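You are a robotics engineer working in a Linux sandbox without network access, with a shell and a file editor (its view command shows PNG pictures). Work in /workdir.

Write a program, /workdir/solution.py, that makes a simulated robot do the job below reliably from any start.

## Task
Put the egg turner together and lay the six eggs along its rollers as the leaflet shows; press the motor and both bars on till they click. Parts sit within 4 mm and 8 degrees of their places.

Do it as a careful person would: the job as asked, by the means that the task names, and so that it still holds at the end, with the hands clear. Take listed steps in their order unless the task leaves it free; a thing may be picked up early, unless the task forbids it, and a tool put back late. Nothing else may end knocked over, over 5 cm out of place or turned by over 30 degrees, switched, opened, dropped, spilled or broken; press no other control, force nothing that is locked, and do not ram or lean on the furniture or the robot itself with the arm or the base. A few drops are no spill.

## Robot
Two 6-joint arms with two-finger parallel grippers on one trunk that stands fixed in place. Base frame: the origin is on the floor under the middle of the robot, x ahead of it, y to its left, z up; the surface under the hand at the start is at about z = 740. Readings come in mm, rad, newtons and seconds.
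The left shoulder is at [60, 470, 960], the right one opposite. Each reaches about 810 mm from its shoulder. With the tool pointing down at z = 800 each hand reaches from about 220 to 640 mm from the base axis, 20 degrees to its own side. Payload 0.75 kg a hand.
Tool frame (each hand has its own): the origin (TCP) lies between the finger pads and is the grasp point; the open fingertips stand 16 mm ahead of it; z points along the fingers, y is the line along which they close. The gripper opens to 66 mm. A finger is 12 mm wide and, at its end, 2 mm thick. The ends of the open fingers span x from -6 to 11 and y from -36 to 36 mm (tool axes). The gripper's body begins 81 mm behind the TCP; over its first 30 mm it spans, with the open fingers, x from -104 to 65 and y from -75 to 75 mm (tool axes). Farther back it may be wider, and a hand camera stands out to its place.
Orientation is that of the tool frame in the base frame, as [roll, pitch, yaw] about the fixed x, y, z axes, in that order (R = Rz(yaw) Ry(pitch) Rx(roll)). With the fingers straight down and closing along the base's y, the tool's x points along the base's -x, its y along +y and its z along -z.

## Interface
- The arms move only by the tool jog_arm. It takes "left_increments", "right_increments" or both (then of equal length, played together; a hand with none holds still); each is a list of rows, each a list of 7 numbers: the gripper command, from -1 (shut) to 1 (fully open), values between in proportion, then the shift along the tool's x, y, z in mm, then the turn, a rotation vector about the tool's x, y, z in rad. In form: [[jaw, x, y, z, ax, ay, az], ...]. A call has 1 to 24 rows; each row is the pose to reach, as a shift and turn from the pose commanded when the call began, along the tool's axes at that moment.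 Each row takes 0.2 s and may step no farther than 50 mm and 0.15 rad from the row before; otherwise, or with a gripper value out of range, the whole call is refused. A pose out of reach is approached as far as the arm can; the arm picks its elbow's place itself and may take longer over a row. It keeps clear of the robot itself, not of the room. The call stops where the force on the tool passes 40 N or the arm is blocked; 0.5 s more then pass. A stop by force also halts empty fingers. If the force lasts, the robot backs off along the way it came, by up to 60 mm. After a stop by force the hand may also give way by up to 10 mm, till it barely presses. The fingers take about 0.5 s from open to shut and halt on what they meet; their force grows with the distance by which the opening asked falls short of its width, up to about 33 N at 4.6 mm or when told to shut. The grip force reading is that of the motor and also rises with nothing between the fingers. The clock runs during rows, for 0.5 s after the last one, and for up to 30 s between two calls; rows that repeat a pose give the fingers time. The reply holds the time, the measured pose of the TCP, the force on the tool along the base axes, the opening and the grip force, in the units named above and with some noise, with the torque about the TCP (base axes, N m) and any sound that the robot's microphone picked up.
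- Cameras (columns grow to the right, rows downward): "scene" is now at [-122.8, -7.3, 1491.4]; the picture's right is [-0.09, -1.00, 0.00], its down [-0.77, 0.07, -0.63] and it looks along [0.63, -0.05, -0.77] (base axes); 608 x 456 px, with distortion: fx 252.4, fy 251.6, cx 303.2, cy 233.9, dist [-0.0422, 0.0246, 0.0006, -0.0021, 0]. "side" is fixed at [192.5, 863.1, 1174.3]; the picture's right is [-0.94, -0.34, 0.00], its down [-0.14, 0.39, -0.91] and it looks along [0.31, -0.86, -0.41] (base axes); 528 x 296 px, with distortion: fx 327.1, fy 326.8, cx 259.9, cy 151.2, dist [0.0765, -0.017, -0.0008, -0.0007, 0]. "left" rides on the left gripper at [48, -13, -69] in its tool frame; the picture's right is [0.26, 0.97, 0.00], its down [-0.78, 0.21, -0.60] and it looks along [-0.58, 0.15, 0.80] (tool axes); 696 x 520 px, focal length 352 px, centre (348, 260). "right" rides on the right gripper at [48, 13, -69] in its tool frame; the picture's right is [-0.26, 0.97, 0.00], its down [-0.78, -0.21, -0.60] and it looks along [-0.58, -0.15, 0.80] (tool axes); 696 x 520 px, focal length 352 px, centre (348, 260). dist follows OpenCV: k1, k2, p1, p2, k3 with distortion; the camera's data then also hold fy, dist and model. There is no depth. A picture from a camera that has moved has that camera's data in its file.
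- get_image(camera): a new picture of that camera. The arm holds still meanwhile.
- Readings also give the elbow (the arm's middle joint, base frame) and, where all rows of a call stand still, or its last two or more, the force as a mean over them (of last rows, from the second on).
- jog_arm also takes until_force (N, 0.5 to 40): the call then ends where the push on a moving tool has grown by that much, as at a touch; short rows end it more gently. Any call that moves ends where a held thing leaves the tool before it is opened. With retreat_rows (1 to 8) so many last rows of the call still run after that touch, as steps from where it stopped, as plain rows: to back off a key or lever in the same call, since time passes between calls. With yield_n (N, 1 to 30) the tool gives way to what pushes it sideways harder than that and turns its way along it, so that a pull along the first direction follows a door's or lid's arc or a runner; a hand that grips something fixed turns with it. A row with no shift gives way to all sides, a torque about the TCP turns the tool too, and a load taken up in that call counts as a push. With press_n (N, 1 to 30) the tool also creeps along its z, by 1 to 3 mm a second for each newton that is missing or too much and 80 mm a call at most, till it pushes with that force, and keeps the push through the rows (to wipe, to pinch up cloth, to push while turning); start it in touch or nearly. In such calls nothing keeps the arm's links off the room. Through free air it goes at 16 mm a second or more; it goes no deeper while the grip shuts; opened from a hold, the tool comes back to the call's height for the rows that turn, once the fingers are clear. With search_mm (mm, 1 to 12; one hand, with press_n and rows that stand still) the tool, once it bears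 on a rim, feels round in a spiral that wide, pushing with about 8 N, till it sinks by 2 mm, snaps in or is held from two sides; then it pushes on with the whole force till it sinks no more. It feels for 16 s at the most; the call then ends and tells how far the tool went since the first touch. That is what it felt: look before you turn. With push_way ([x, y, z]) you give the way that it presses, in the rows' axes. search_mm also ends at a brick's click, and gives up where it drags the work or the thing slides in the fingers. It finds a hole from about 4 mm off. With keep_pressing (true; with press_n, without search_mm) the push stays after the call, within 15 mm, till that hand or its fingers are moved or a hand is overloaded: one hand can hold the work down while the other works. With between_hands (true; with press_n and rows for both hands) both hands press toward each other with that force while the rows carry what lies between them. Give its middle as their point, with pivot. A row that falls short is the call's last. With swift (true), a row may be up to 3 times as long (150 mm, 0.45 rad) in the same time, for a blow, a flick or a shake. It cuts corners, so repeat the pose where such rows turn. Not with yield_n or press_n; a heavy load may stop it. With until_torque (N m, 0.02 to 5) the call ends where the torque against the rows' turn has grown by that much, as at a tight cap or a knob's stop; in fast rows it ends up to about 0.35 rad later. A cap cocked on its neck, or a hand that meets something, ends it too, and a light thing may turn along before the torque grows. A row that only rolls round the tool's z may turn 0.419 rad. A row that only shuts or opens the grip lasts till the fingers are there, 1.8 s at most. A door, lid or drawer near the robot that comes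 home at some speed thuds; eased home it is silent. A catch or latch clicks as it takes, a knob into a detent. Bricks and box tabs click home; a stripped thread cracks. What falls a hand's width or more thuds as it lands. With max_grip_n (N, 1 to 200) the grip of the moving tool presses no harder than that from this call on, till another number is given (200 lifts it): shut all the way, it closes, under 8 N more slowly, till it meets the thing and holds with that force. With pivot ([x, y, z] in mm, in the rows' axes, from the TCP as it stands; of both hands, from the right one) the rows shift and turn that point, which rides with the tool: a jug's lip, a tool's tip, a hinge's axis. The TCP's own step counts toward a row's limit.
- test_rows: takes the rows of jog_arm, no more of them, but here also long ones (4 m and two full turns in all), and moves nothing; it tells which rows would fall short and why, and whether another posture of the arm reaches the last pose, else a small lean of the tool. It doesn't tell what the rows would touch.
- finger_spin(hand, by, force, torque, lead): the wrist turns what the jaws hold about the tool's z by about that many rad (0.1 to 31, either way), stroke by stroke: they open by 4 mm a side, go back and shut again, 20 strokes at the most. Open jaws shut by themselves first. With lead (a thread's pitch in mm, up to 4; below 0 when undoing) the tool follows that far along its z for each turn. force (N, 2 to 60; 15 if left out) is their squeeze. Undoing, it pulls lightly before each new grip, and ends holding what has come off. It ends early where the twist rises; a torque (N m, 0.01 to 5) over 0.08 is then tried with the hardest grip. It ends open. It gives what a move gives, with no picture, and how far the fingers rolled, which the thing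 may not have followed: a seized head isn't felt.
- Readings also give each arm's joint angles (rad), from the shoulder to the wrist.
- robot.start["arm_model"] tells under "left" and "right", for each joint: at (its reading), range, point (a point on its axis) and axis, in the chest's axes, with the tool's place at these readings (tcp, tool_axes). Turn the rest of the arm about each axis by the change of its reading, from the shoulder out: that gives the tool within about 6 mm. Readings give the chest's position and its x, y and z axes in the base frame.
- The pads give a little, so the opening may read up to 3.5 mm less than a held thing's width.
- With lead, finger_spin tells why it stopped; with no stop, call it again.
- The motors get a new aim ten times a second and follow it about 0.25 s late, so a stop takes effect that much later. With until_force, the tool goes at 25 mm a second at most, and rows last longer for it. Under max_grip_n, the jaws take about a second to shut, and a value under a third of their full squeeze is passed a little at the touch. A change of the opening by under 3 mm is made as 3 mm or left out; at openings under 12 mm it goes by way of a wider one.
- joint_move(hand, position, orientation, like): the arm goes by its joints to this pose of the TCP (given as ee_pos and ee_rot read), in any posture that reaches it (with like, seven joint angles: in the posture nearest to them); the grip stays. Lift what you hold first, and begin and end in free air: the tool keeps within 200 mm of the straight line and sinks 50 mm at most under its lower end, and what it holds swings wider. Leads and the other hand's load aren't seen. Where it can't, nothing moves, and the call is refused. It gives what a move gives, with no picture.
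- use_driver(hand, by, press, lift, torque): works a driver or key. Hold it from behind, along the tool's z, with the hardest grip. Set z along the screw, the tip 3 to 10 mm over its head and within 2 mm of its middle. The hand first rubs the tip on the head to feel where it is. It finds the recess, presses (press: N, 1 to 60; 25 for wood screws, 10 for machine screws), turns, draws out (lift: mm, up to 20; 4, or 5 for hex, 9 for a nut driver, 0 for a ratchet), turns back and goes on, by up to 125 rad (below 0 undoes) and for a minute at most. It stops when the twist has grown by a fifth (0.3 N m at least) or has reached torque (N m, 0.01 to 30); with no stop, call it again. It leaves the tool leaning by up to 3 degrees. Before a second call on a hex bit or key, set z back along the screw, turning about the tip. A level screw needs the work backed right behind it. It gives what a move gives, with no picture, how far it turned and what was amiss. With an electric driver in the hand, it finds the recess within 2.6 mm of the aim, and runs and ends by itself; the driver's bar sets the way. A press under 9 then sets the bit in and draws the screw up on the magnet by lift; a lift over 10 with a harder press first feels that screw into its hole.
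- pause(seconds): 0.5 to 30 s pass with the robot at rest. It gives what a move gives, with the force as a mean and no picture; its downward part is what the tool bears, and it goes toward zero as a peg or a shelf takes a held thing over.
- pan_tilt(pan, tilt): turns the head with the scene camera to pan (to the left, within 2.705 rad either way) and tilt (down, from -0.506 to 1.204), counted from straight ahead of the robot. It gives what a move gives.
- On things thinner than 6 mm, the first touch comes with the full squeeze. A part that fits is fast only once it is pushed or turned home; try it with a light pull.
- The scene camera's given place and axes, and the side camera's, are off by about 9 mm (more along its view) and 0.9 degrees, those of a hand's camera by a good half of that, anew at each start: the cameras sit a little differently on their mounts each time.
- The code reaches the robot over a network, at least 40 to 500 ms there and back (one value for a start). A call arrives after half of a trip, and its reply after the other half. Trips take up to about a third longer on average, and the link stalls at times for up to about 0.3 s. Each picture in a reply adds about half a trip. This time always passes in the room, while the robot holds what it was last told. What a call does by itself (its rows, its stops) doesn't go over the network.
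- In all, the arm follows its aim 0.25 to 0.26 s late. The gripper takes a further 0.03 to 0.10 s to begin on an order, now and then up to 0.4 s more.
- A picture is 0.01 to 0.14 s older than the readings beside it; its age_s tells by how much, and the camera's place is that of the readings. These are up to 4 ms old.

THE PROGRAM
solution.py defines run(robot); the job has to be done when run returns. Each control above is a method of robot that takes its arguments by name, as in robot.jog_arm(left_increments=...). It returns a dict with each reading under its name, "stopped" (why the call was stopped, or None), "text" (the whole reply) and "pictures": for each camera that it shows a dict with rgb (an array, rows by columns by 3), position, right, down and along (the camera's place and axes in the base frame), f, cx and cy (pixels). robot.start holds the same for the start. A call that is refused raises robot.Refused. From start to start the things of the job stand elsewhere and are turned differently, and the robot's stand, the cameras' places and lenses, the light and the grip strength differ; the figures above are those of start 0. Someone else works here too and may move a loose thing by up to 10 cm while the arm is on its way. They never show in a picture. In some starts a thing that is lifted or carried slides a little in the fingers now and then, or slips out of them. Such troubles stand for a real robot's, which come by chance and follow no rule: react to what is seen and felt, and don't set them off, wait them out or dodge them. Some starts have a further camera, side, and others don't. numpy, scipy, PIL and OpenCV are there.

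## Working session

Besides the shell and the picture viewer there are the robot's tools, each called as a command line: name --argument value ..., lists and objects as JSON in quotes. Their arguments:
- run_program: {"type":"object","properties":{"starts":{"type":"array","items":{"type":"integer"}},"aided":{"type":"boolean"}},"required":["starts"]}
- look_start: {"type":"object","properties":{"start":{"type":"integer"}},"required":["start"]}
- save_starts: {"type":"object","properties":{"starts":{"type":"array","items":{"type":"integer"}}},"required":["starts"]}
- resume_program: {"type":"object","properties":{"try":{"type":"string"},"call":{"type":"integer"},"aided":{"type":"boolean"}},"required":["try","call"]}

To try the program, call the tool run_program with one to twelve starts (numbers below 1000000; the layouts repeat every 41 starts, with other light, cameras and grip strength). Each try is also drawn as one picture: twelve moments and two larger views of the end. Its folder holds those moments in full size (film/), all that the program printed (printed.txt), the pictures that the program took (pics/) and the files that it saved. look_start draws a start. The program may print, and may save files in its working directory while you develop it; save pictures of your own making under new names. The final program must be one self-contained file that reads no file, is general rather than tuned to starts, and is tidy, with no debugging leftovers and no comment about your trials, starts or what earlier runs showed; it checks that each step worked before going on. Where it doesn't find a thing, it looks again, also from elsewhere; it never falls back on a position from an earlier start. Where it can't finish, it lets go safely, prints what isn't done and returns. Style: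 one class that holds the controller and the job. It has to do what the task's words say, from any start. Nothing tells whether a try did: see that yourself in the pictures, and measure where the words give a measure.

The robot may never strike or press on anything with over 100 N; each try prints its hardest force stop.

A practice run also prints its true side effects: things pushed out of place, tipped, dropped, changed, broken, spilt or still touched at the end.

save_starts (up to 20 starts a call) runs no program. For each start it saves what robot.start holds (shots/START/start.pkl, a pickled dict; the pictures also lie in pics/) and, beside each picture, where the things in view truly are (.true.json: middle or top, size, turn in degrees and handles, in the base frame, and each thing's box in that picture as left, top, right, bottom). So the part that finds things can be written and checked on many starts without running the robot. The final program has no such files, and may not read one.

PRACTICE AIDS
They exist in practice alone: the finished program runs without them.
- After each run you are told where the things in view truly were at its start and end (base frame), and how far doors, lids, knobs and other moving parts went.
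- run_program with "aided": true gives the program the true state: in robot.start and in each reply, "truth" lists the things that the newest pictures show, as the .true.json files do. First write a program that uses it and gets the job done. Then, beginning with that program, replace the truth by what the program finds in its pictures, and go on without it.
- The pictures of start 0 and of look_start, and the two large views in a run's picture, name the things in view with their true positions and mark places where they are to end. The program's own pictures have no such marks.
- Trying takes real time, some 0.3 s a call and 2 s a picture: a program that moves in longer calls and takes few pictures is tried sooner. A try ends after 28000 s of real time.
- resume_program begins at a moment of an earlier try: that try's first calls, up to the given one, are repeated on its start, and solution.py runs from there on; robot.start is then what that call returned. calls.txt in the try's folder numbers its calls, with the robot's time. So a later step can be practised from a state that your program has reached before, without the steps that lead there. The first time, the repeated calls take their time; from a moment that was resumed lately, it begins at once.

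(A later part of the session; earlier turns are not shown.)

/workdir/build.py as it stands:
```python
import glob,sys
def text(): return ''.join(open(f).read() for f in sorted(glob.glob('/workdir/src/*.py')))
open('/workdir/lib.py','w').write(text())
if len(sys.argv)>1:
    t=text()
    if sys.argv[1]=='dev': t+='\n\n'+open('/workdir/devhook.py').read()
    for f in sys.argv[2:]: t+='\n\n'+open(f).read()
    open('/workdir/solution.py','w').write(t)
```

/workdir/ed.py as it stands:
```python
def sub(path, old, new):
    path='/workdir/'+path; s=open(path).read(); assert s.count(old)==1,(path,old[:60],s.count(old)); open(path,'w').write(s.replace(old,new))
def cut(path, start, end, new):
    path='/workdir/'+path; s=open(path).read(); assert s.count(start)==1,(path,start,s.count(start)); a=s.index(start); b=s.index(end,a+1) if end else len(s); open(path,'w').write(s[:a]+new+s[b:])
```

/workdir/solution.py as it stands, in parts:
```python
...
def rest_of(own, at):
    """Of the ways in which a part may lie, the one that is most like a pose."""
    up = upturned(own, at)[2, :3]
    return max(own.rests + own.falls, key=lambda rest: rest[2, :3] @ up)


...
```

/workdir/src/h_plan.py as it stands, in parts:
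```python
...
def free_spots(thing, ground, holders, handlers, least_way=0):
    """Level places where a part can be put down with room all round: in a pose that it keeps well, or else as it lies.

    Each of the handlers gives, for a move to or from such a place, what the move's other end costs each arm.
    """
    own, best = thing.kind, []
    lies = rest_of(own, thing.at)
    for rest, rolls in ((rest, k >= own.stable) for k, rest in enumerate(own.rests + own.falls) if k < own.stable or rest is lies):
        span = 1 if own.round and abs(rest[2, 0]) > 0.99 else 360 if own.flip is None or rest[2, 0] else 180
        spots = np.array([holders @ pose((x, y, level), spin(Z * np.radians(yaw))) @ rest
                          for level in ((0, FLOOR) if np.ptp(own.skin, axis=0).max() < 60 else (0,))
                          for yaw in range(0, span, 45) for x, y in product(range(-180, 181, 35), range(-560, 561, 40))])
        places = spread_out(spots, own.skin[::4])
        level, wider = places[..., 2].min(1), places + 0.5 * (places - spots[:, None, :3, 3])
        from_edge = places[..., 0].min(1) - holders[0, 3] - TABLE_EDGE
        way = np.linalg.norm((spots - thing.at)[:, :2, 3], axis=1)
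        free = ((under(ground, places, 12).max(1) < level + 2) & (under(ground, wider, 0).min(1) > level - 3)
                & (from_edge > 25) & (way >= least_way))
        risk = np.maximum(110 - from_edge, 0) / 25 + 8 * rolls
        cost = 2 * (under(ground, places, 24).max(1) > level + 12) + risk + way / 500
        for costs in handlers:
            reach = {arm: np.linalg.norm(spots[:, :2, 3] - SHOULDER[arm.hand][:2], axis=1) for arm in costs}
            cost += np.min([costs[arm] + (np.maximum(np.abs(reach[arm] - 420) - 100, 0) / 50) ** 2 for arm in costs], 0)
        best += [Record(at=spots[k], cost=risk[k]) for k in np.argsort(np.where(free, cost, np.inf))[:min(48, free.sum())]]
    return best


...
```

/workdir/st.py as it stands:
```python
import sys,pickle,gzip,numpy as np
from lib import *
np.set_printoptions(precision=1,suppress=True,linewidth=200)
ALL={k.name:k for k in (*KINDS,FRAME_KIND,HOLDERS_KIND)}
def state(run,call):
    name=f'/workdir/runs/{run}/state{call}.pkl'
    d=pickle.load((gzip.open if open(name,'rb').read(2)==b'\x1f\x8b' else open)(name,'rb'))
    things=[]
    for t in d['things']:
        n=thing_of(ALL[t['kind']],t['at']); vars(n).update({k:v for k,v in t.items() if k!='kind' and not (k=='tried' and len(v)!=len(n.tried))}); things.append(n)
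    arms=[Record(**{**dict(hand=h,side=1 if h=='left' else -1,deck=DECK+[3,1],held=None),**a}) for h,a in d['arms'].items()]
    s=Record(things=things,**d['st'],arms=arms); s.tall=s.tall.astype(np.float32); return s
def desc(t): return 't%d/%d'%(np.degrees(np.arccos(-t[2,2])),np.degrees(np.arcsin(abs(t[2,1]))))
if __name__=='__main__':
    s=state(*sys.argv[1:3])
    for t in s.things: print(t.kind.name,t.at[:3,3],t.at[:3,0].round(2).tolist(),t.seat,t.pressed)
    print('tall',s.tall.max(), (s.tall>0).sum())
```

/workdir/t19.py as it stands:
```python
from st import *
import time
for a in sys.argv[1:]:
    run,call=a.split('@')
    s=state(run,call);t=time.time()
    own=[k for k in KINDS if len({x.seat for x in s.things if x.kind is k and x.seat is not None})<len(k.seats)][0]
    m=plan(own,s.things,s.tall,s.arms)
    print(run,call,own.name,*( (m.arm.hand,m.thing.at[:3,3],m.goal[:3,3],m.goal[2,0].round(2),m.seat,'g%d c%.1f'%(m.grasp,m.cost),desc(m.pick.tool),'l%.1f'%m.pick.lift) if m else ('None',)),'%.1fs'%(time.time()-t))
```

```bash
cd /workdir && mv exp.txt old/exp_motor.txt; rm -f resume.txt
python build.py final && wc -l solution.py && awk 'length>130{print FILENAME": "FNR": "length}' solution.py; python -m pyflakes solution.py 2>&1 | head; python - <<'E'
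import ast,re
s=open('/workdir/solution.py').read();t=ast.parse(s)
names={n.name for n in ast.walk(t) if isinstance(n,(ast.FunctionDef,ast.ClassDef))}|{x.id for n in t.body if isinstance(n,ast.Assign) for y in n.targets for x in ast.walk(y) if isinstance(x,ast.Name)}
print([n for n in names if len(re.findall(r'\b'+n+r'\b',s))<2])
print(re.findall(r'.*(?:open\(|pickle|truth|imwrite|start \d|trial|debug).*',s))
print([l.strip() for l in s.split('\n') if 'print(' in l])
E
cat src/e_colour.py; cat src/z_run.py
```

```text
2112 solution.py
solution.py: 1140: 131
python3.13: No module named pyflakes
['run']
[]
['def footprint(model, at, size=CELLS.shape[:2], corner=CORNER):', 'taken = sum((footprint(thing.kind.model, thing.at) for thing in things if thing.kind.seats), np.zeros(allowed.shape)) > 0', 'inside = footprint(own.model, at, (2 * half + 1,) * 2, -half * CELL)', 'peaks[cv2.dilate(footprint(own.model, at), disc(7)) > 0] = 0', 'print(f"Trouble: {trouble}")', 'print(f"Not sure: {doubt}")', 'print("Not done: " + ", ".join(own.name for own in self.undone()) if self.undone() else "Done.")']


# ---------------------------------------------------------------- colour maps (0 to 1)

def ramp(value, low, high):
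    return np.clip((value - low) / (high - low), 0, 1)


# Colours go by the logarithms of brightness, red over green and blue over green, each compared with the table's.
BROWN = np.array([4.3, 0.32, -0.36], np.float32)
COLOURS = {
    "finger": lambda light, red, blue: np.exp(-(np.exp(light + np.maximum(np.maximum(red + 0.32, blue - 0.36), 0)) / 0.79) ** 2),
    "yellow": lambda light, red, blue: ramp(blue, -0.27, -0.55) * ramp(red, 0.28, 0.12) * ramp(red, -0.53, -0.42),
    "red": lambda light, red, blue: ramp(red, 0.3, 0.58) * ramp(blue, -0.3, -0.1),
    "green": lambda light, red, blue: ramp(red, -0.39, -0.51) * ramp(blue, 0.34, 0.24),
    "blue": lambda light, red, blue: ramp(blue - red, 0.76, 0.93) * ramp(blue, 0.39, 0.51),
    "white": lambda light, red, blue: ramp(blue - red, 0.28, 0.45) * ramp(blue - red, 0.9, 0.75) * ramp(light, 0, 0.45),
    "black": lambda light, red, blue: ramp(blue - red, 0.2, 0.4) * ramp(blue - red, 0.9, 0.75),
    "shell": lambda light, red, blue: ramp(red - blue, 0.04, 0.17) * ramp(red, 0.45, 0.3) * ramp(red, -0.04, 0.04)
    * ramp(light, -0.1, 0.25),
    "wood": lambda light, red, blue: ramp(light, 0.2, 0.5) * ramp(blue, 0.14, 0.04) * ramp(blue, -0.55, -0.35)
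    * ramp(red, 0.04, -0.04) * ramp(red, -0.4, -0.25),
}


def shades(view):
    red, green, blue = cv2.split(cv2.GaussianBlur(view.rgb.astype(np.float32), (0, 0), 0.8) + 4)
    return np.log(np.dstack([green, red / green, blue / green]))


def table_colour(view):
    """The shades of the bare table: the darker part of all that is brown, seen steeply and in front of the robot."""
    spots = np.mgrid[4:SIZE[0]:8, 4:SIZE[1]:8].reshape(2, -1).T
    ground = on_plane(view, spots, TABLE)
    found = shades(view)[spots[:, 1], spots[:, 0]]
    found = found[(view.blocked[spots[:, 1], spots[:, 0]] == 0) & (np.abs(ground[:, 0] - 480) < 240)
                  & (unit(view.camera[:3, 3] - ground)[:, 2] > 0.55)
                  & (np.abs(found[:, 1] - 0.33) < 0.17) & (np.abs(found[:, 2] + 0.36) < 0.2)]
    if len(found) < 30:
        return view.table
    return np.median(found[found[:, 0] <= np.percentile(found[:, 0], 30) + 0.4], 0)


@lru_cache(maxsize=16)
def colour_map(view, name):
    return COLOURS[name](*cv2.split(shades(view) - view.table))


def blobs(view, name, least):
    """Pixel lists of the patches of a colour, largest first."""
    mask = ((colour_map(view, name) > 0.5) & (view.blocked == 0)).astype(np.uint8)
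    labels, stats = cv2.connectedComponentsWithStats(mask)[1:3]
    order = [k for k in np.argsort(-stats[:, 4]) if k and stats[k, 4] >= least]
    return [np.argwhere(labels == k)[:, ::-1].astype(float) for k in order]


def on_plane(view, spots, height):
    rays = np.concatenate([(spots - CENTRE) / FOCAL, np.ones_like(spots[..., :1])], -1) @ view.camera[:3, :3].T
    return view.camera[:3, 3] + rays * (height - view.camera[2, 3]) / np.minimum(rays[..., 2:], -0.05)


def run(robot):
    EggTurner(robot).work()
```

```bash
cd /workdir && python - <<'E'
from ed import *
sub('src/h_plan.py','''    lies = rest_of(own, thing.at)
    for rest, rolls in ((rest, k >= own.stable) for k, rest in enumerate(own.rests + own.falls) if k < own.stable or rest is lies):
''','''    lies, stable = rest_of(own, thing.at), own.rests[:own.stable]
    for rest, rolls in [(rest, False) for rest in stable] + [(lies, True)] * all(rest is not lies for rest in stable):
''')
E
python build.py && python build.py final && awk 'length>130{print FILENAME": "FNR": "length}' solution.py; python t19.py 051_start908@496 051_start908@70 051_start996@70 051_start866@70 2>&1 | tail -5; grep -h "PLAN at call 70 \|PLAN at call 496 " runs/051_start{908,996,866}/log.txt | cut -c1-160; md5sum solution.py; cp solution.py old/final057.py; df -h /workdir | tail -1
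```

```text
    s=state(run,call);t=time.time()
  File "/workdir/st.py", line 7, in state
    d=pickle.load((gzip.open if open(name,'rb').read(2)==b'\x1f\x8b' else open)(name,'rb'))
                                ~~~~^^^^^^^^^^^
FileNotFoundError: [Errno 2] No such file or directory: '/workdir/runs/051_start996/state70.pkl'
PLAN at call 70 idler gear move(right idler gear[ 626.1 -147.9  753.3] [527.7 -30.1 768. ] g0 c2.6 pick1.2 o23 place1.5 l6.6) seat2 2.3s
PLAN at call 496 wide bar move(right wide bar[ 316.3 -186.6  740.9] [ 529.2 -100.8  784.3] g29 c0.9 pick0.1 o42 place0.5 l0.5) seat0 0.2s
5d878282bec09bced2b2ad94ab198bf6  solution.py
/dev/vda        252G   14G   68G  17% /
```

```bash
cd /workdir && for r in runs/051_start*; do grep -h "^PLAN.*seatNone" $r/log.txt | grep -v EARLY | head -2 | while read l; do c=$(echo "$l" | awk '{print $4}'); echo "OLD ${l:0:170}"; python t19.py $(basename $r)@$c 2>&1 | tail -1 | cut -c1-170; done; done
```

```text
OLD PLAN at call 460 thermometer move(right thermometer[ 380.8 -273.3  767.4] [282.2 -37.8 765. ] g1 c10.7 pick0.0 o52 place0.1 l0.5) seatNone 3.3s
051_start1042 460 thermometer right [ 380.8 -273.3  767.4] [282.2 -37.8 765. ] 1.0 None g1 c10.7 t0/0 l0.0 2.1s
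OLD PLAN at call 550 thermometer move(right thermometer[ 494.8 -276.3  773.5] [240.    0.7 765. ] g0 c10.0 pick0.0 o52 place0.1 l0.5) seatNone 4.3s
051_start759 550 thermometer right [ 494.8 -276.3  773.5] [240.    0.7 765. ] 1.0 None g0 c10.0 t5/0 l0.0 2.6s
OLD PLAN at call 180 idler gear move(left idler gear[595.8 265.8 754.7] [380.8 -23.6 761.4] g18 c8.2 pick0.6 o41 place0.5 l0.5) seatNone 12.6s
051_start801 180 idler gear left [595.8 265.8 754.7] [380.8 -23.6 761.4] 0.0 None g18 c8.2 t23/7 l0.0 7.4s
OLD PLAN at call 431 wide bar move(right wide bar[ 243.1 -127.4  742. ] [ 409.5 -663.9  740. ] g138 c7.2 pick0.1 o43 place0.1 l0.5) seatNone 1.5s
051_start801 431 wide bar right [ 243.1 -127.4  742. ] [ 409.5 -663.9  740. ] 0.0 None g138 c7.2 t5/5 l0.0 0.9s
OLD PLAN at call 131 idler gear move(left idler gear[584.4 175.8 753.3] [342.4 -21.4 761.4] g0 c8.1 pick1.6 o23 place0.2 l0.5) seatNone 13.4s
051_start859 131 idler gear left [584.4 175.8 753.3] [342.4 -21.4 761.4] 0.0 None g0 c8.1 t2/2 l0.0 8.4s
OLD PLAN at call 451 thermometer move(right thermometer[ 508.8 -330.1  772.4] [ 324.1 -161.6  765. ] g1 c10.8 pick0.0 o52 place0.0 l0.5) seatNone 3.4s
051_start866 451 thermometer right [ 508.8 -330.1  772.4] [ 324.1 -161.6  765. ] 1.0 None g1 c10.8 t2/0 l0.0 2.1s
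OLD PLAN at call 99 idler gear move(left idler gear[631.3 269.1 756.9] [394.3 -20.2 761.4] g1 c8.1 pick1.1 o23 place0.4 l0.5) seatNone 32.7s
051_start908 99 idler gear left [631.3 269.1 756.9] [394.3 -20.2 761.4] 0.0 None g1 c8.1 t15/2 l0.0 20.0s
OLD PLAN at call 162 idler gear move(left idler gear[613.5  58.6 757. ] [429.3 -20.1 760.4] g37 c32.6 pick6.4 o35 place0.9 l0.5) seatNone 20.5s
051_start908 162 idler gear left [613.5  58.6 757. ] [429.3 -20.1 760.4] -0.75 None g37 c32.6 t41/11 l0.0 12.0s
OLD PLAN at call 144 idler gear move(left idler gear[604.5 240.9 754.2] [377.6 -20.  761.4] g11 c8.2 pick0.6 o39 place0.4 l0.5) seatNone 13.0s
051_start953 144 idler gear left [604.5 240.9 754.2] [377.6 -20.  761.4] 0.0 None g11 c8.2 t22/0 l0.0 7.9s
OLD PLAN at call 481 thermometer move(right thermometer[ 457.1 -242.2  774.2] [ 317.7 -159.3  765. ] g0 c10.6 pick0.0 o52 place0.0 l0.5) seatNone 3.5s
051_start996 481 thermometer right [ 457.1 -242.2  774.2] [ 317.7 -159.3  765. ] 1.0 None g0 c10.6 t1/0 l0.0 2.0s
```

run_program --starts '[1092,1137,1179,1234,1312,1366]'

```text
start 1092: the program ran to its end; ended at 2557 s after 1033 calls; force stops 0; side effects: none; picture: runs/057_start1092/film.png
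truly, at the start (base frame, mm): egg roller middle [443.0, 247.0, 768.0], turned -90.0 degrees; egg roller middle [430.0, 379.0, 758.0], turned 115.0 degrees; egg roller middle [443.0, 151.0, 768.0], turned -90.0 degrees; egg roller middle [436.0, 55.0, 758.0], turned -90.0 degrees; idler gear middle [487.0, 199.0, 761.0], turned -89.0 degrees; idler gear middle [628.0, 310.0, 753.0], turned -168.0 degrees; idler gear middle [637.0, -188.0, 753.0], turned 61.0 degrees; dial thermometer middle [442.0, -544.0, 758.0], turned -44.0 degrees; pullet egg middle [393.0, -302.0, 760.0], turned -169.0 degrees; pullet egg middle [706.0, -395.0, 760.0], turned 156.0 degrees; pullet egg middle [469.0, -436.0, 768.0], turned -90.0 degrees; pullet egg middle [600.0, -540.0, 760.0], turned 77.0 degrees; pullet egg middle [320.0, -333.0, 760.0], turned -73.0 degrees; pullet egg middle [627.0, -450.0, 760.0], turned 107.0 degrees; turner motor middle [301.0, -503.0, 761.0], turned 29.0 degrees; wide gear bar middle [299.0, -122.0, 747.0], turned -90.0 degrees
truly, at the end (base frame, mm): egg roller middle [448.0, -3.0, 768.0], turned -90.0 degrees; egg roller middle [448.0, -116.0, 768.0], turned -90.0 degrees; egg roller middle [448.0, -59.0, 768.0], turned -90.0 degrees; egg roller middle [448.0, -172.0, 768.0], turned -90.0 degrees; idler gear middle [524.0, -87.0, 768.0], turned 90.0 degrees; idler gear middle [523.0, -31.0, 768.0], turned 91.0 degrees; dial thermometer middle [559.0, -27.0, 769.0], turned 90.0 degrees; pullet egg middle [470.0, -31.0, 786.0], turned -90.0 degrees; pullet egg middle [406.0, -144.0, 787.0], turned -90.0 degrees; pullet egg middle [473.0, -87.0, 786.0], turned -90.0 degrees; pullet egg middle [472.0, -144.0, 787.0], turned -90.0 degrees; pullet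 egg middle [406.0, -31.0, 787.0], turned -90.0 degrees; pullet egg middle [407.0, -88.0, 786.0], turned -90.0 degrees; turner motor middle [546.0, -199.0, 769.0], turned -90.0 degrees; wide gear bar middle [523.0, -101.0, 792.0], turned 90.0 degrees; narrow axle bar middle [361.0, -88.0, 784.0], turned 90.0 degrees
Trouble: no narrow bar is seen that can be reached
Done.

start 1137: the program ran to its end; ended at 1830 s after 781 calls; force stops 0; side effects: none; picture: runs/057_start1137/film.png
truly, at the start (base frame, mm): egg roller middle [406.0, 473.0, 758.0], turned 99.0 degrees; egg roller middle [443.0, 298.0, 768.0], turned -90.0 degrees; egg roller middle [443.0, 251.0, 768.0], turned -90.0 degrees; egg roller middle [443.0, 202.0, 768.0], turned -90.0 degrees; idler gear middle [639.0, 95.0, 753.0], turned -30.0 degrees; idler gear middle [665.0, 301.0, 753.0], turned 22.0 degrees; idler gear middle [327.0, 303.0, 752.0], turned 119.0 degrees; dial thermometer middle [402.0, -350.0, 758.0], turned 93.0 degrees; pullet egg middle [368.0, -438.0, 760.0], turned -121.0 degrees; pullet egg middle [531.0, -450.0, 760.0], turned 106.0 degrees; pullet egg middle [298.0, -258.0, 760.0], turned -151.0 degrees; pullet egg middle [376.0, -181.0, 760.0], turned 65.0 degrees; pullet egg middle [500.0, -244.0, 767.0], turned 26.0 degrees; pullet egg middle [644.0, -202.0, 760.0], turned 95.0 degrees; turner motor middle [620.0, -311.0, 761.0], turned -159.0 degrees; wide gear bar middle [288.0, -61.0, 747.0], turned -87.0 degrees
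truly, at the end (base frame, mm): egg roller middle [447.0, -70.0, 768.0], turned 90.0 degrees; egg roller middle [447.0, 42.0, 768.0], turned -90.0 degrees; egg roller middle [448.0, 98.0, 768.0], turned -90.0 degrees; egg roller middle [449.0, -14.0, 768.0], turned -90.0 degrees; idler gear middle [525.0, 14.0, 768.0], turned 90.0 degrees; idler gear middle [525.0, -42.0, 768.0], turned 90.0 degrees; idler gear middle [523.0, 70.0, 768.0], turned -90.0 degrees; dial thermometer middle [561.0, 74.0, 769.0], turned 19.0 degrees; pullet egg middle [475.0, -42.0, 786.0], turned -90.0 degrees; pullet egg middle [407.0, 14.0, 787.0], turned -90.0 degrees; pullet egg middle [407.0, 70.0, 786.0], turned -90.0 degrees; pullet egg middle [473.0, 70.0, 786.0], turned -90.0 degrees; pullet egg middle [473.0, 14.0, 786.0], turned -90.0 degrees; pullet egg middle [407.0, -42.0, 786.0], turned -89.0 degrees; turner motor middle [547.0, -98.0, 769.0], turned -90.0 degrees; wide gear bar middle [524.0, 0.0, 792.0], turned -90.0 degrees
Done.

start 1179: the program ran to its end; ended at 1662 s after 764 calls; force stops 0; side effects: none; picture: runs/057_start1179/film.png
truly, at the start (base frame, mm): egg roller middle [421.0, 365.0, 763.0], turned 142.0 degrees; egg roller middle [443.0, 248.0, 768.0], turned -90.0 degrees; egg roller middle [443.0, 201.0, 768.0], turned -90.0 degrees; egg roller middle [443.0, 152.0, 768.0], turned -90.0 degrees; idler gear middle [632.0, 222.0, 753.0], turned 141.0 degrees; idler gear middle [545.0, 389.0, 753.0], turned 132.0 degrees; idler gear middle [635.0, 335.0, 753.0], turned 63.0 degrees; dial thermometer middle [658.0, -348.0, 758.0], turned 27.0 degrees; pullet egg middle [621.0, -486.0, 760.0], turned -143.0 degrees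; pullet egg middle [648.0, -252.0, 760.0], turned -101.0 degrees; pullet egg middle [648.0, -132.0, 760.0], turned 131.0 degrees; pullet egg middle [546.0, -254.0, 768.0], turned -90.0 degrees; pullet egg middle [441.0, -256.0, 767.0], turned 121.0 degrees; pullet egg middle [397.0, -355.0, 759.0], turned 82.0 degrees; turner motor middle [335.0, -266.0, 761.0], turned -166.0 degrees; wide gear bar middle [281.0, -62.0, 747.0], turned -86.0 degrees
truly, at the end (base frame, mm): egg roller middle [450.0, -9.0, 768.0], turned -90.0 degrees; egg roller middle [449.0, 47.0, 768.0], turned -90.0 degrees; egg roller middle [450.0, -122.0, 768.0], turned -90.0 degrees; egg roller middle [450.0, -65.0, 768.0], turned -90.0 degrees; idler gear middle [524.0, -93.0, 768.0], turned 90.0 degrees; idler gear middle [525.0, -38.0, 768.0], turned -90.0 degrees; idler gear middle [525.0, 19.0, 768.0], turned -90.0 degrees; dial thermometer middle [562.0, 23.0, 769.0], turned 177.0 degrees; pullet egg middle [473.0, 19.0, 787.0], turned -90.0 degrees; pullet egg middle [409.0, -37.0, 787.0], turned -90.0 degrees; pullet egg middle [407.0, -94.0, 786.0], turned -90.0 degrees; pullet egg middle [473.0, -37.0, 787.0], turned -90.0 degrees; pullet egg middle [409.0, 19.0, 786.0], turned -90.0 degrees; pullet egg middle [474.0, -93.0, 786.0], turned 90.0 degrees; turner motor middle [548.0, -149.0, 769.0], turned -90.0 degrees; wide gear bar middle [525.0, -51.0, 792.0], turned 90.0 degrees
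Done.

start 1234: the program ran to its end; ended at 1852 s after 859 calls; force stops 0; side effects: none; picture: runs/057_start1234/film.png
truly, at the start (base frame, mm): egg roller middle [444.0, 371.0, 758.0], turned 5.0 degrees; egg roller middle [443.0, 198.0, 768.0], turned -90.0 degrees; egg roller middle [443.0, 151.0, 768.0], turned -90.0 degrees; egg roller middle [443.0, 102.0, 768.0], turned -90.0 degrees; idler gear middle [624.0, -19.0, 753.0], turned 44.0 degrees; idler gear middle [583.0, 316.0, 753.0], turned -180.0 degrees; idler gear middle [647.0, 141.0, 753.0], turned 17.0 degrees; dial thermometer middle [293.0, -450.0, 758.0], turned 57.0 degrees; pullet egg middle [316.0, -357.0, 760.0], turned 28.0 degrees; pullet egg middle [636.0, -192.0, 760.0], turned 76.0 degrees; pullet egg middle [475.0, -550.0, 760.0], turned -81.0 degrees; pullet egg middle [769.0, -382.0, 760.0], turned -14.0 degrees; pullet egg middle [546.0, -370.0, 768.0], turned -90.0 degrees; pullet egg middle [635.0, -272.0, 760.0], turned 148.0 degrees; turner motor middle [410.0, -279.0, 762.0], turned 85.0 degrees; wide gear bar middle [288.0, -103.0, 747.0], turned -89.0 degrees
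truly, at the end (base frame, mm): egg roller middle [448.0, -58.0, 768.0], turned -90.0 degrees; egg roller middle [447.0, -2.0, 768.0], turned -90.0 degrees; egg roller middle [449.0, -114.0, 768.0], turned -90.0 degrees; egg roller middle [449.0, -170.0, 768.0], turned -90.0 degrees; idler gear middle [523.0, -86.0, 768.0], turned -90.0 degrees; idler gear middle [524.0, -30.0, 768.0], turned 90.0 degrees; idler gear middle [523.0, -142.0, 768.0], turned -90.0 degrees; dial thermometer middle [561.0, -26.0, 769.0], turned -121.0 degrees; pullet egg middle [472.0, -30.0, 787.0], turned -90.0 degrees; pullet egg middle [406.0, -86.0, 786.0], turned -90.0 degrees; pullet egg middle [473.0, -86.0, 786.0], turned -90.0 degrees; pullet egg middle [407.0, -142.0, 787.0], turned -92.0 degrees; pullet egg middle [406.0, -30.0, 786.0], turned -90.0 degrees; pullet egg middle [471.0, -142.0, 786.0], turned -90.0 degrees; turner motor middle [547.0, -198.0, 769.0], turned -90.0 degrees; wide gear bar middle [524.0, -100.0, 792.0], turned 90.0 degrees
Trouble: the roller slipped out of the fingers
Done.

start 1312: the program ran to its end; ended at 1896 s after 802 calls; force stops 0; side effects: none; picture: runs/057_start1312/film.png
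truly, at the start (base frame, mm): egg roller middle [443.0, 347.0, 768.0], turned -90.0 degrees; egg roller middle [443.0, 298.0, 768.0], turned -90.0 degrees; egg roller middle [443.0, 251.0, 768.0], turned -90.0 degrees; egg roller middle [443.0, 202.0, 768.0], turned -90.0 degrees; idler gear middle [647.0, 330.0, 753.0], turned 36.0 degrees; idler gear middle [549.0, 427.0, 753.0], turned 37.0 degrees; idler gear middle [603.0, 415.0, 753.0], turned -67.0 degrees; dial thermometer middle [387.0, -300.0, 758.0], turned 163.0 degrees; pullet egg middle [468.0, -204.0, 768.0], turned -90.0 degrees; pullet egg middle [634.0, -287.0, 760.0], turned 170.0 degrees; pullet egg middle [527.0, -336.0, 767.0], turned 107.0 degrees; pullet egg middle [689.0, -368.0, 760.0], turned 3.0 degrees; pullet egg middle [670.0, -171.0, 759.0], turned 152.0 degrees; pullet egg middle [533.0, -462.0, 760.0], turned -1.0 degrees; turner motor middle [337.0, -447.0, 761.0], turned 148.0 degrees; wide gear bar middle [306.0, 0.0, 747.0], turned -92.0 degrees
truly, at the end (base frame, mm): egg roller middle [448.0, 42.0, 768.0], turned -90.0 degrees; egg roller middle [447.0, -14.0, 768.0], turned -90.0 degrees; egg roller middle [447.0, 98.0, 768.0], turned -90.0 degrees; egg roller middle [448.0, -71.0, 768.0], turned -90.0 degrees; idler gear middle [522.0, 70.0, 768.0], turned -90.0 degrees; idler gear middle [523.0, -41.0, 768.0], turned 90.0 degrees; idler gear middle [522.0, 15.0, 768.0], turned -90.0 degrees; dial thermometer middle [559.0, 75.0, 769.0], turned -107.0 degrees; pullet egg middle [472.0, 14.0, 786.0], turned -90.0 degrees; pullet egg middle [404.0, 14.0, 786.0], turned -90.0 degrees; pullet egg middle [471.0, 70.0, 786.0], turned -90.0 degrees; pullet egg middle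 [472.0, -42.0, 786.0], turned -90.0 degrees; pullet egg middle [407.0, -42.0, 786.0], turned -85.0 degrees; pullet egg middle [406.0, 70.0, 786.0], turned -90.0 degrees; turner motor middle [546.0, -98.0, 769.0], turned -89.0 degrees; wide gear bar middle [523.0, 0.0, 792.0], turned -90.0 degrees
Done.

start 1366: the program ran to its end; ended at 1733 s after 821 calls; force stops 0; side effects: none; picture: runs/057_start1366/film.png
truly, at the start (base frame, mm): egg roller middle [443.0, 247.0, 768.0], turned -90.0 degrees; egg roller middle [443.0, 198.0, 768.0], turned -90.0 degrees; egg roller middle [534.0, 349.0, 758.0], turned -82.0 degrees; egg roller middle [443.0, 102.0, 768.0], turned -90.0 degrees; idler gear middle [399.0, 296.0, 753.0], turned -97.0 degrees; idler gear middle [640.0, 119.0, 753.0], turned 64.0 degrees; idler gear middle [376.0, 150.0, 761.0], turned -168.0 degrees; dial thermometer middle [406.0, -438.0, 758.0], turned 88.0 degrees; pullet egg middle [648.0, -168.0, 760.0], turned 120.0 degrees; pullet egg middle [305.0, -306.0, 760.0], turned -174.0 degrees; pullet egg middle [410.0, -280.0, 759.0], turned 86.0 degrees; pullet egg middle [647.0, -294.0, 759.0], turned -167.0 degrees; pullet egg middle [661.0, -248.0, 759.0], turned -3.0 degrees; pullet egg middle [502.0, -340.0, 768.0], turned -170.0 degrees; turner motor middle [424.0, -517.0, 761.0], turned -156.0 degrees; wide gear bar middle [293.0, -94.0, 747.0], turned -93.0 degrees
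truly, at the end (base frame, mm): egg roller middle [448.0, -59.0, 768.0], turned -90.0 degrees; egg roller middle [447.0, -114.0, 768.0], turned -90.0 degrees; egg roller middle [449.0, -2.0, 768.0], turned -90.0 degrees; egg roller middle [448.0, -171.0, 768.0], turned -90.0 degrees; idler gear middle [523.0, -30.0, 768.0], turned -90.0 degrees; idler gear middle [525.0, -142.0, 768.0], turned -90.0 degrees; idler gear middle [524.0, -86.0, 768.0], turned 90.0 degrees; dial thermometer middle [560.0, -27.0, 769.0], turned -115.0 degrees; pullet egg middle [407.0, -143.0, 786.0], turned -90.0 degrees; pullet egg middle [407.0, -31.0, 786.0], turned -90.0 degrees; pullet egg middle [473.0, -31.0, 786.0], turned -90.0 degrees; pullet egg middle [471.0, -143.0, 786.0], turned 89.0 degrees; pullet egg middle [407.0, -87.0, 787.0], turned 91.0 degrees; pullet egg middle [473.0, -86.0, 787.0], turned -90.0 degrees; turner motor middle [547.0, -199.0, 769.0], turned -90.0 degrees; wide gear bar middle [524.0, -101.0, 792.0], turned 90.0 degrees
Done.
```

```bash
cd /workdir && md5sum solution.py old/final057.py && ls resume.txt exp.txt 2>&1; ls runs | tail -12; df -h . | tail -1; cat fin.py
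```

```text
5d878282bec09bced2b2ad94ab198bf6  solution.py
5d878282bec09bced2b2ad94ab198bf6  old/final057.py
ls: cannot access 'resume.txt': No such file or directory
ls: cannot access 'exp.txt': No such file or directory
051_start996
052_start908
053_start908
054_start908
055_start908
056_start908
057_start1092
057_start1137
057_start1179
057_start1234
057_start1312
057_start1366
/dev/vda        252G   15G   67G  18% /
import sys,cv2,glob,numpy as np
ims=[]
for run in sys.argv[1:]:
  for d in sorted(glob.glob(f'runs/{run}*'),key=lambda x:int(x.split('start')[1])):
    fs=sorted([x for x in glob.glob(d+'/pics/*.png')],key=lambda x:int(x.split('/')[-1].split('_')[0]))
    for f in fs[-2:]:
        im=cv2.imread(f)[:330,120:620];im=(255*(im/255.)**0.75).astype(np.uint8)
        cv2.putText(im,d.split('start')[1],(5,18),0,.7,(0,255,255),2);ims.append(im)
while len(ims)%4: ims.append(ims[0]*0)
cv2.imwrite('v/a.png',np.vstack([np.hstack(ims[i:i+4]) for i in range(0,len(ims),4)]))
```

```bash
cd /workdir && python fin.py 057 && ls runs/057_start1092 runs/057_start1092/film
```

```text
runs/057_start1092:
calls.txt
film
film.png
pics
printed.txt
solution.py

runs/057_start1092/film:
00_0s.png
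01_59s.png
02_124s.png
03_222s.png
04_362s.png
05_562s.png
06_867s.png
07_1071s.png
08_1321s.png
09_1628s.png
10_2116s.png
11_2557s.png
```

View /workdir/v/a.png

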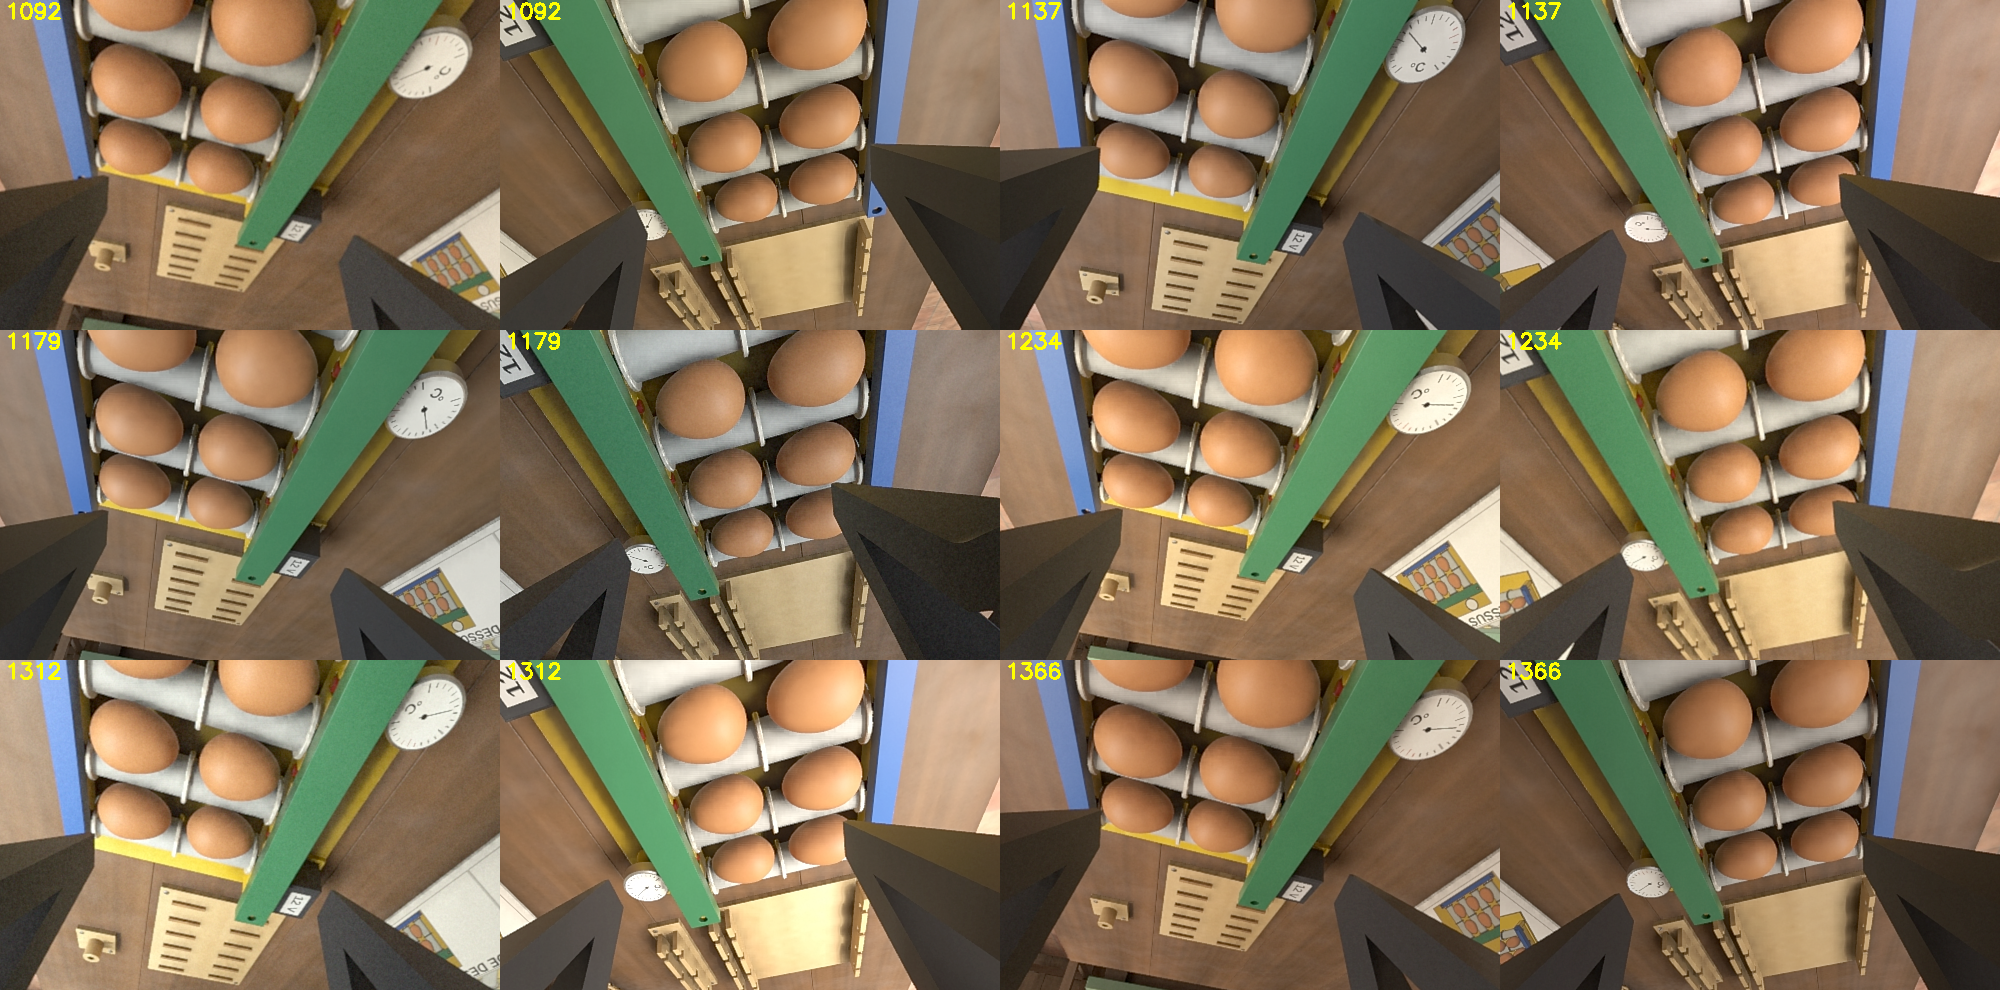

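```bash
cd /workdir && cat runs/057_start1092/printed.txt | head -20; cat runs/057_start1234/printed.txt | head; du -sh runs
```

```text
Trouble: no narrow bar is seen that can be reached
Done.
Trouble: the roller slipped out of the fingers
Done.
12G	runs
```

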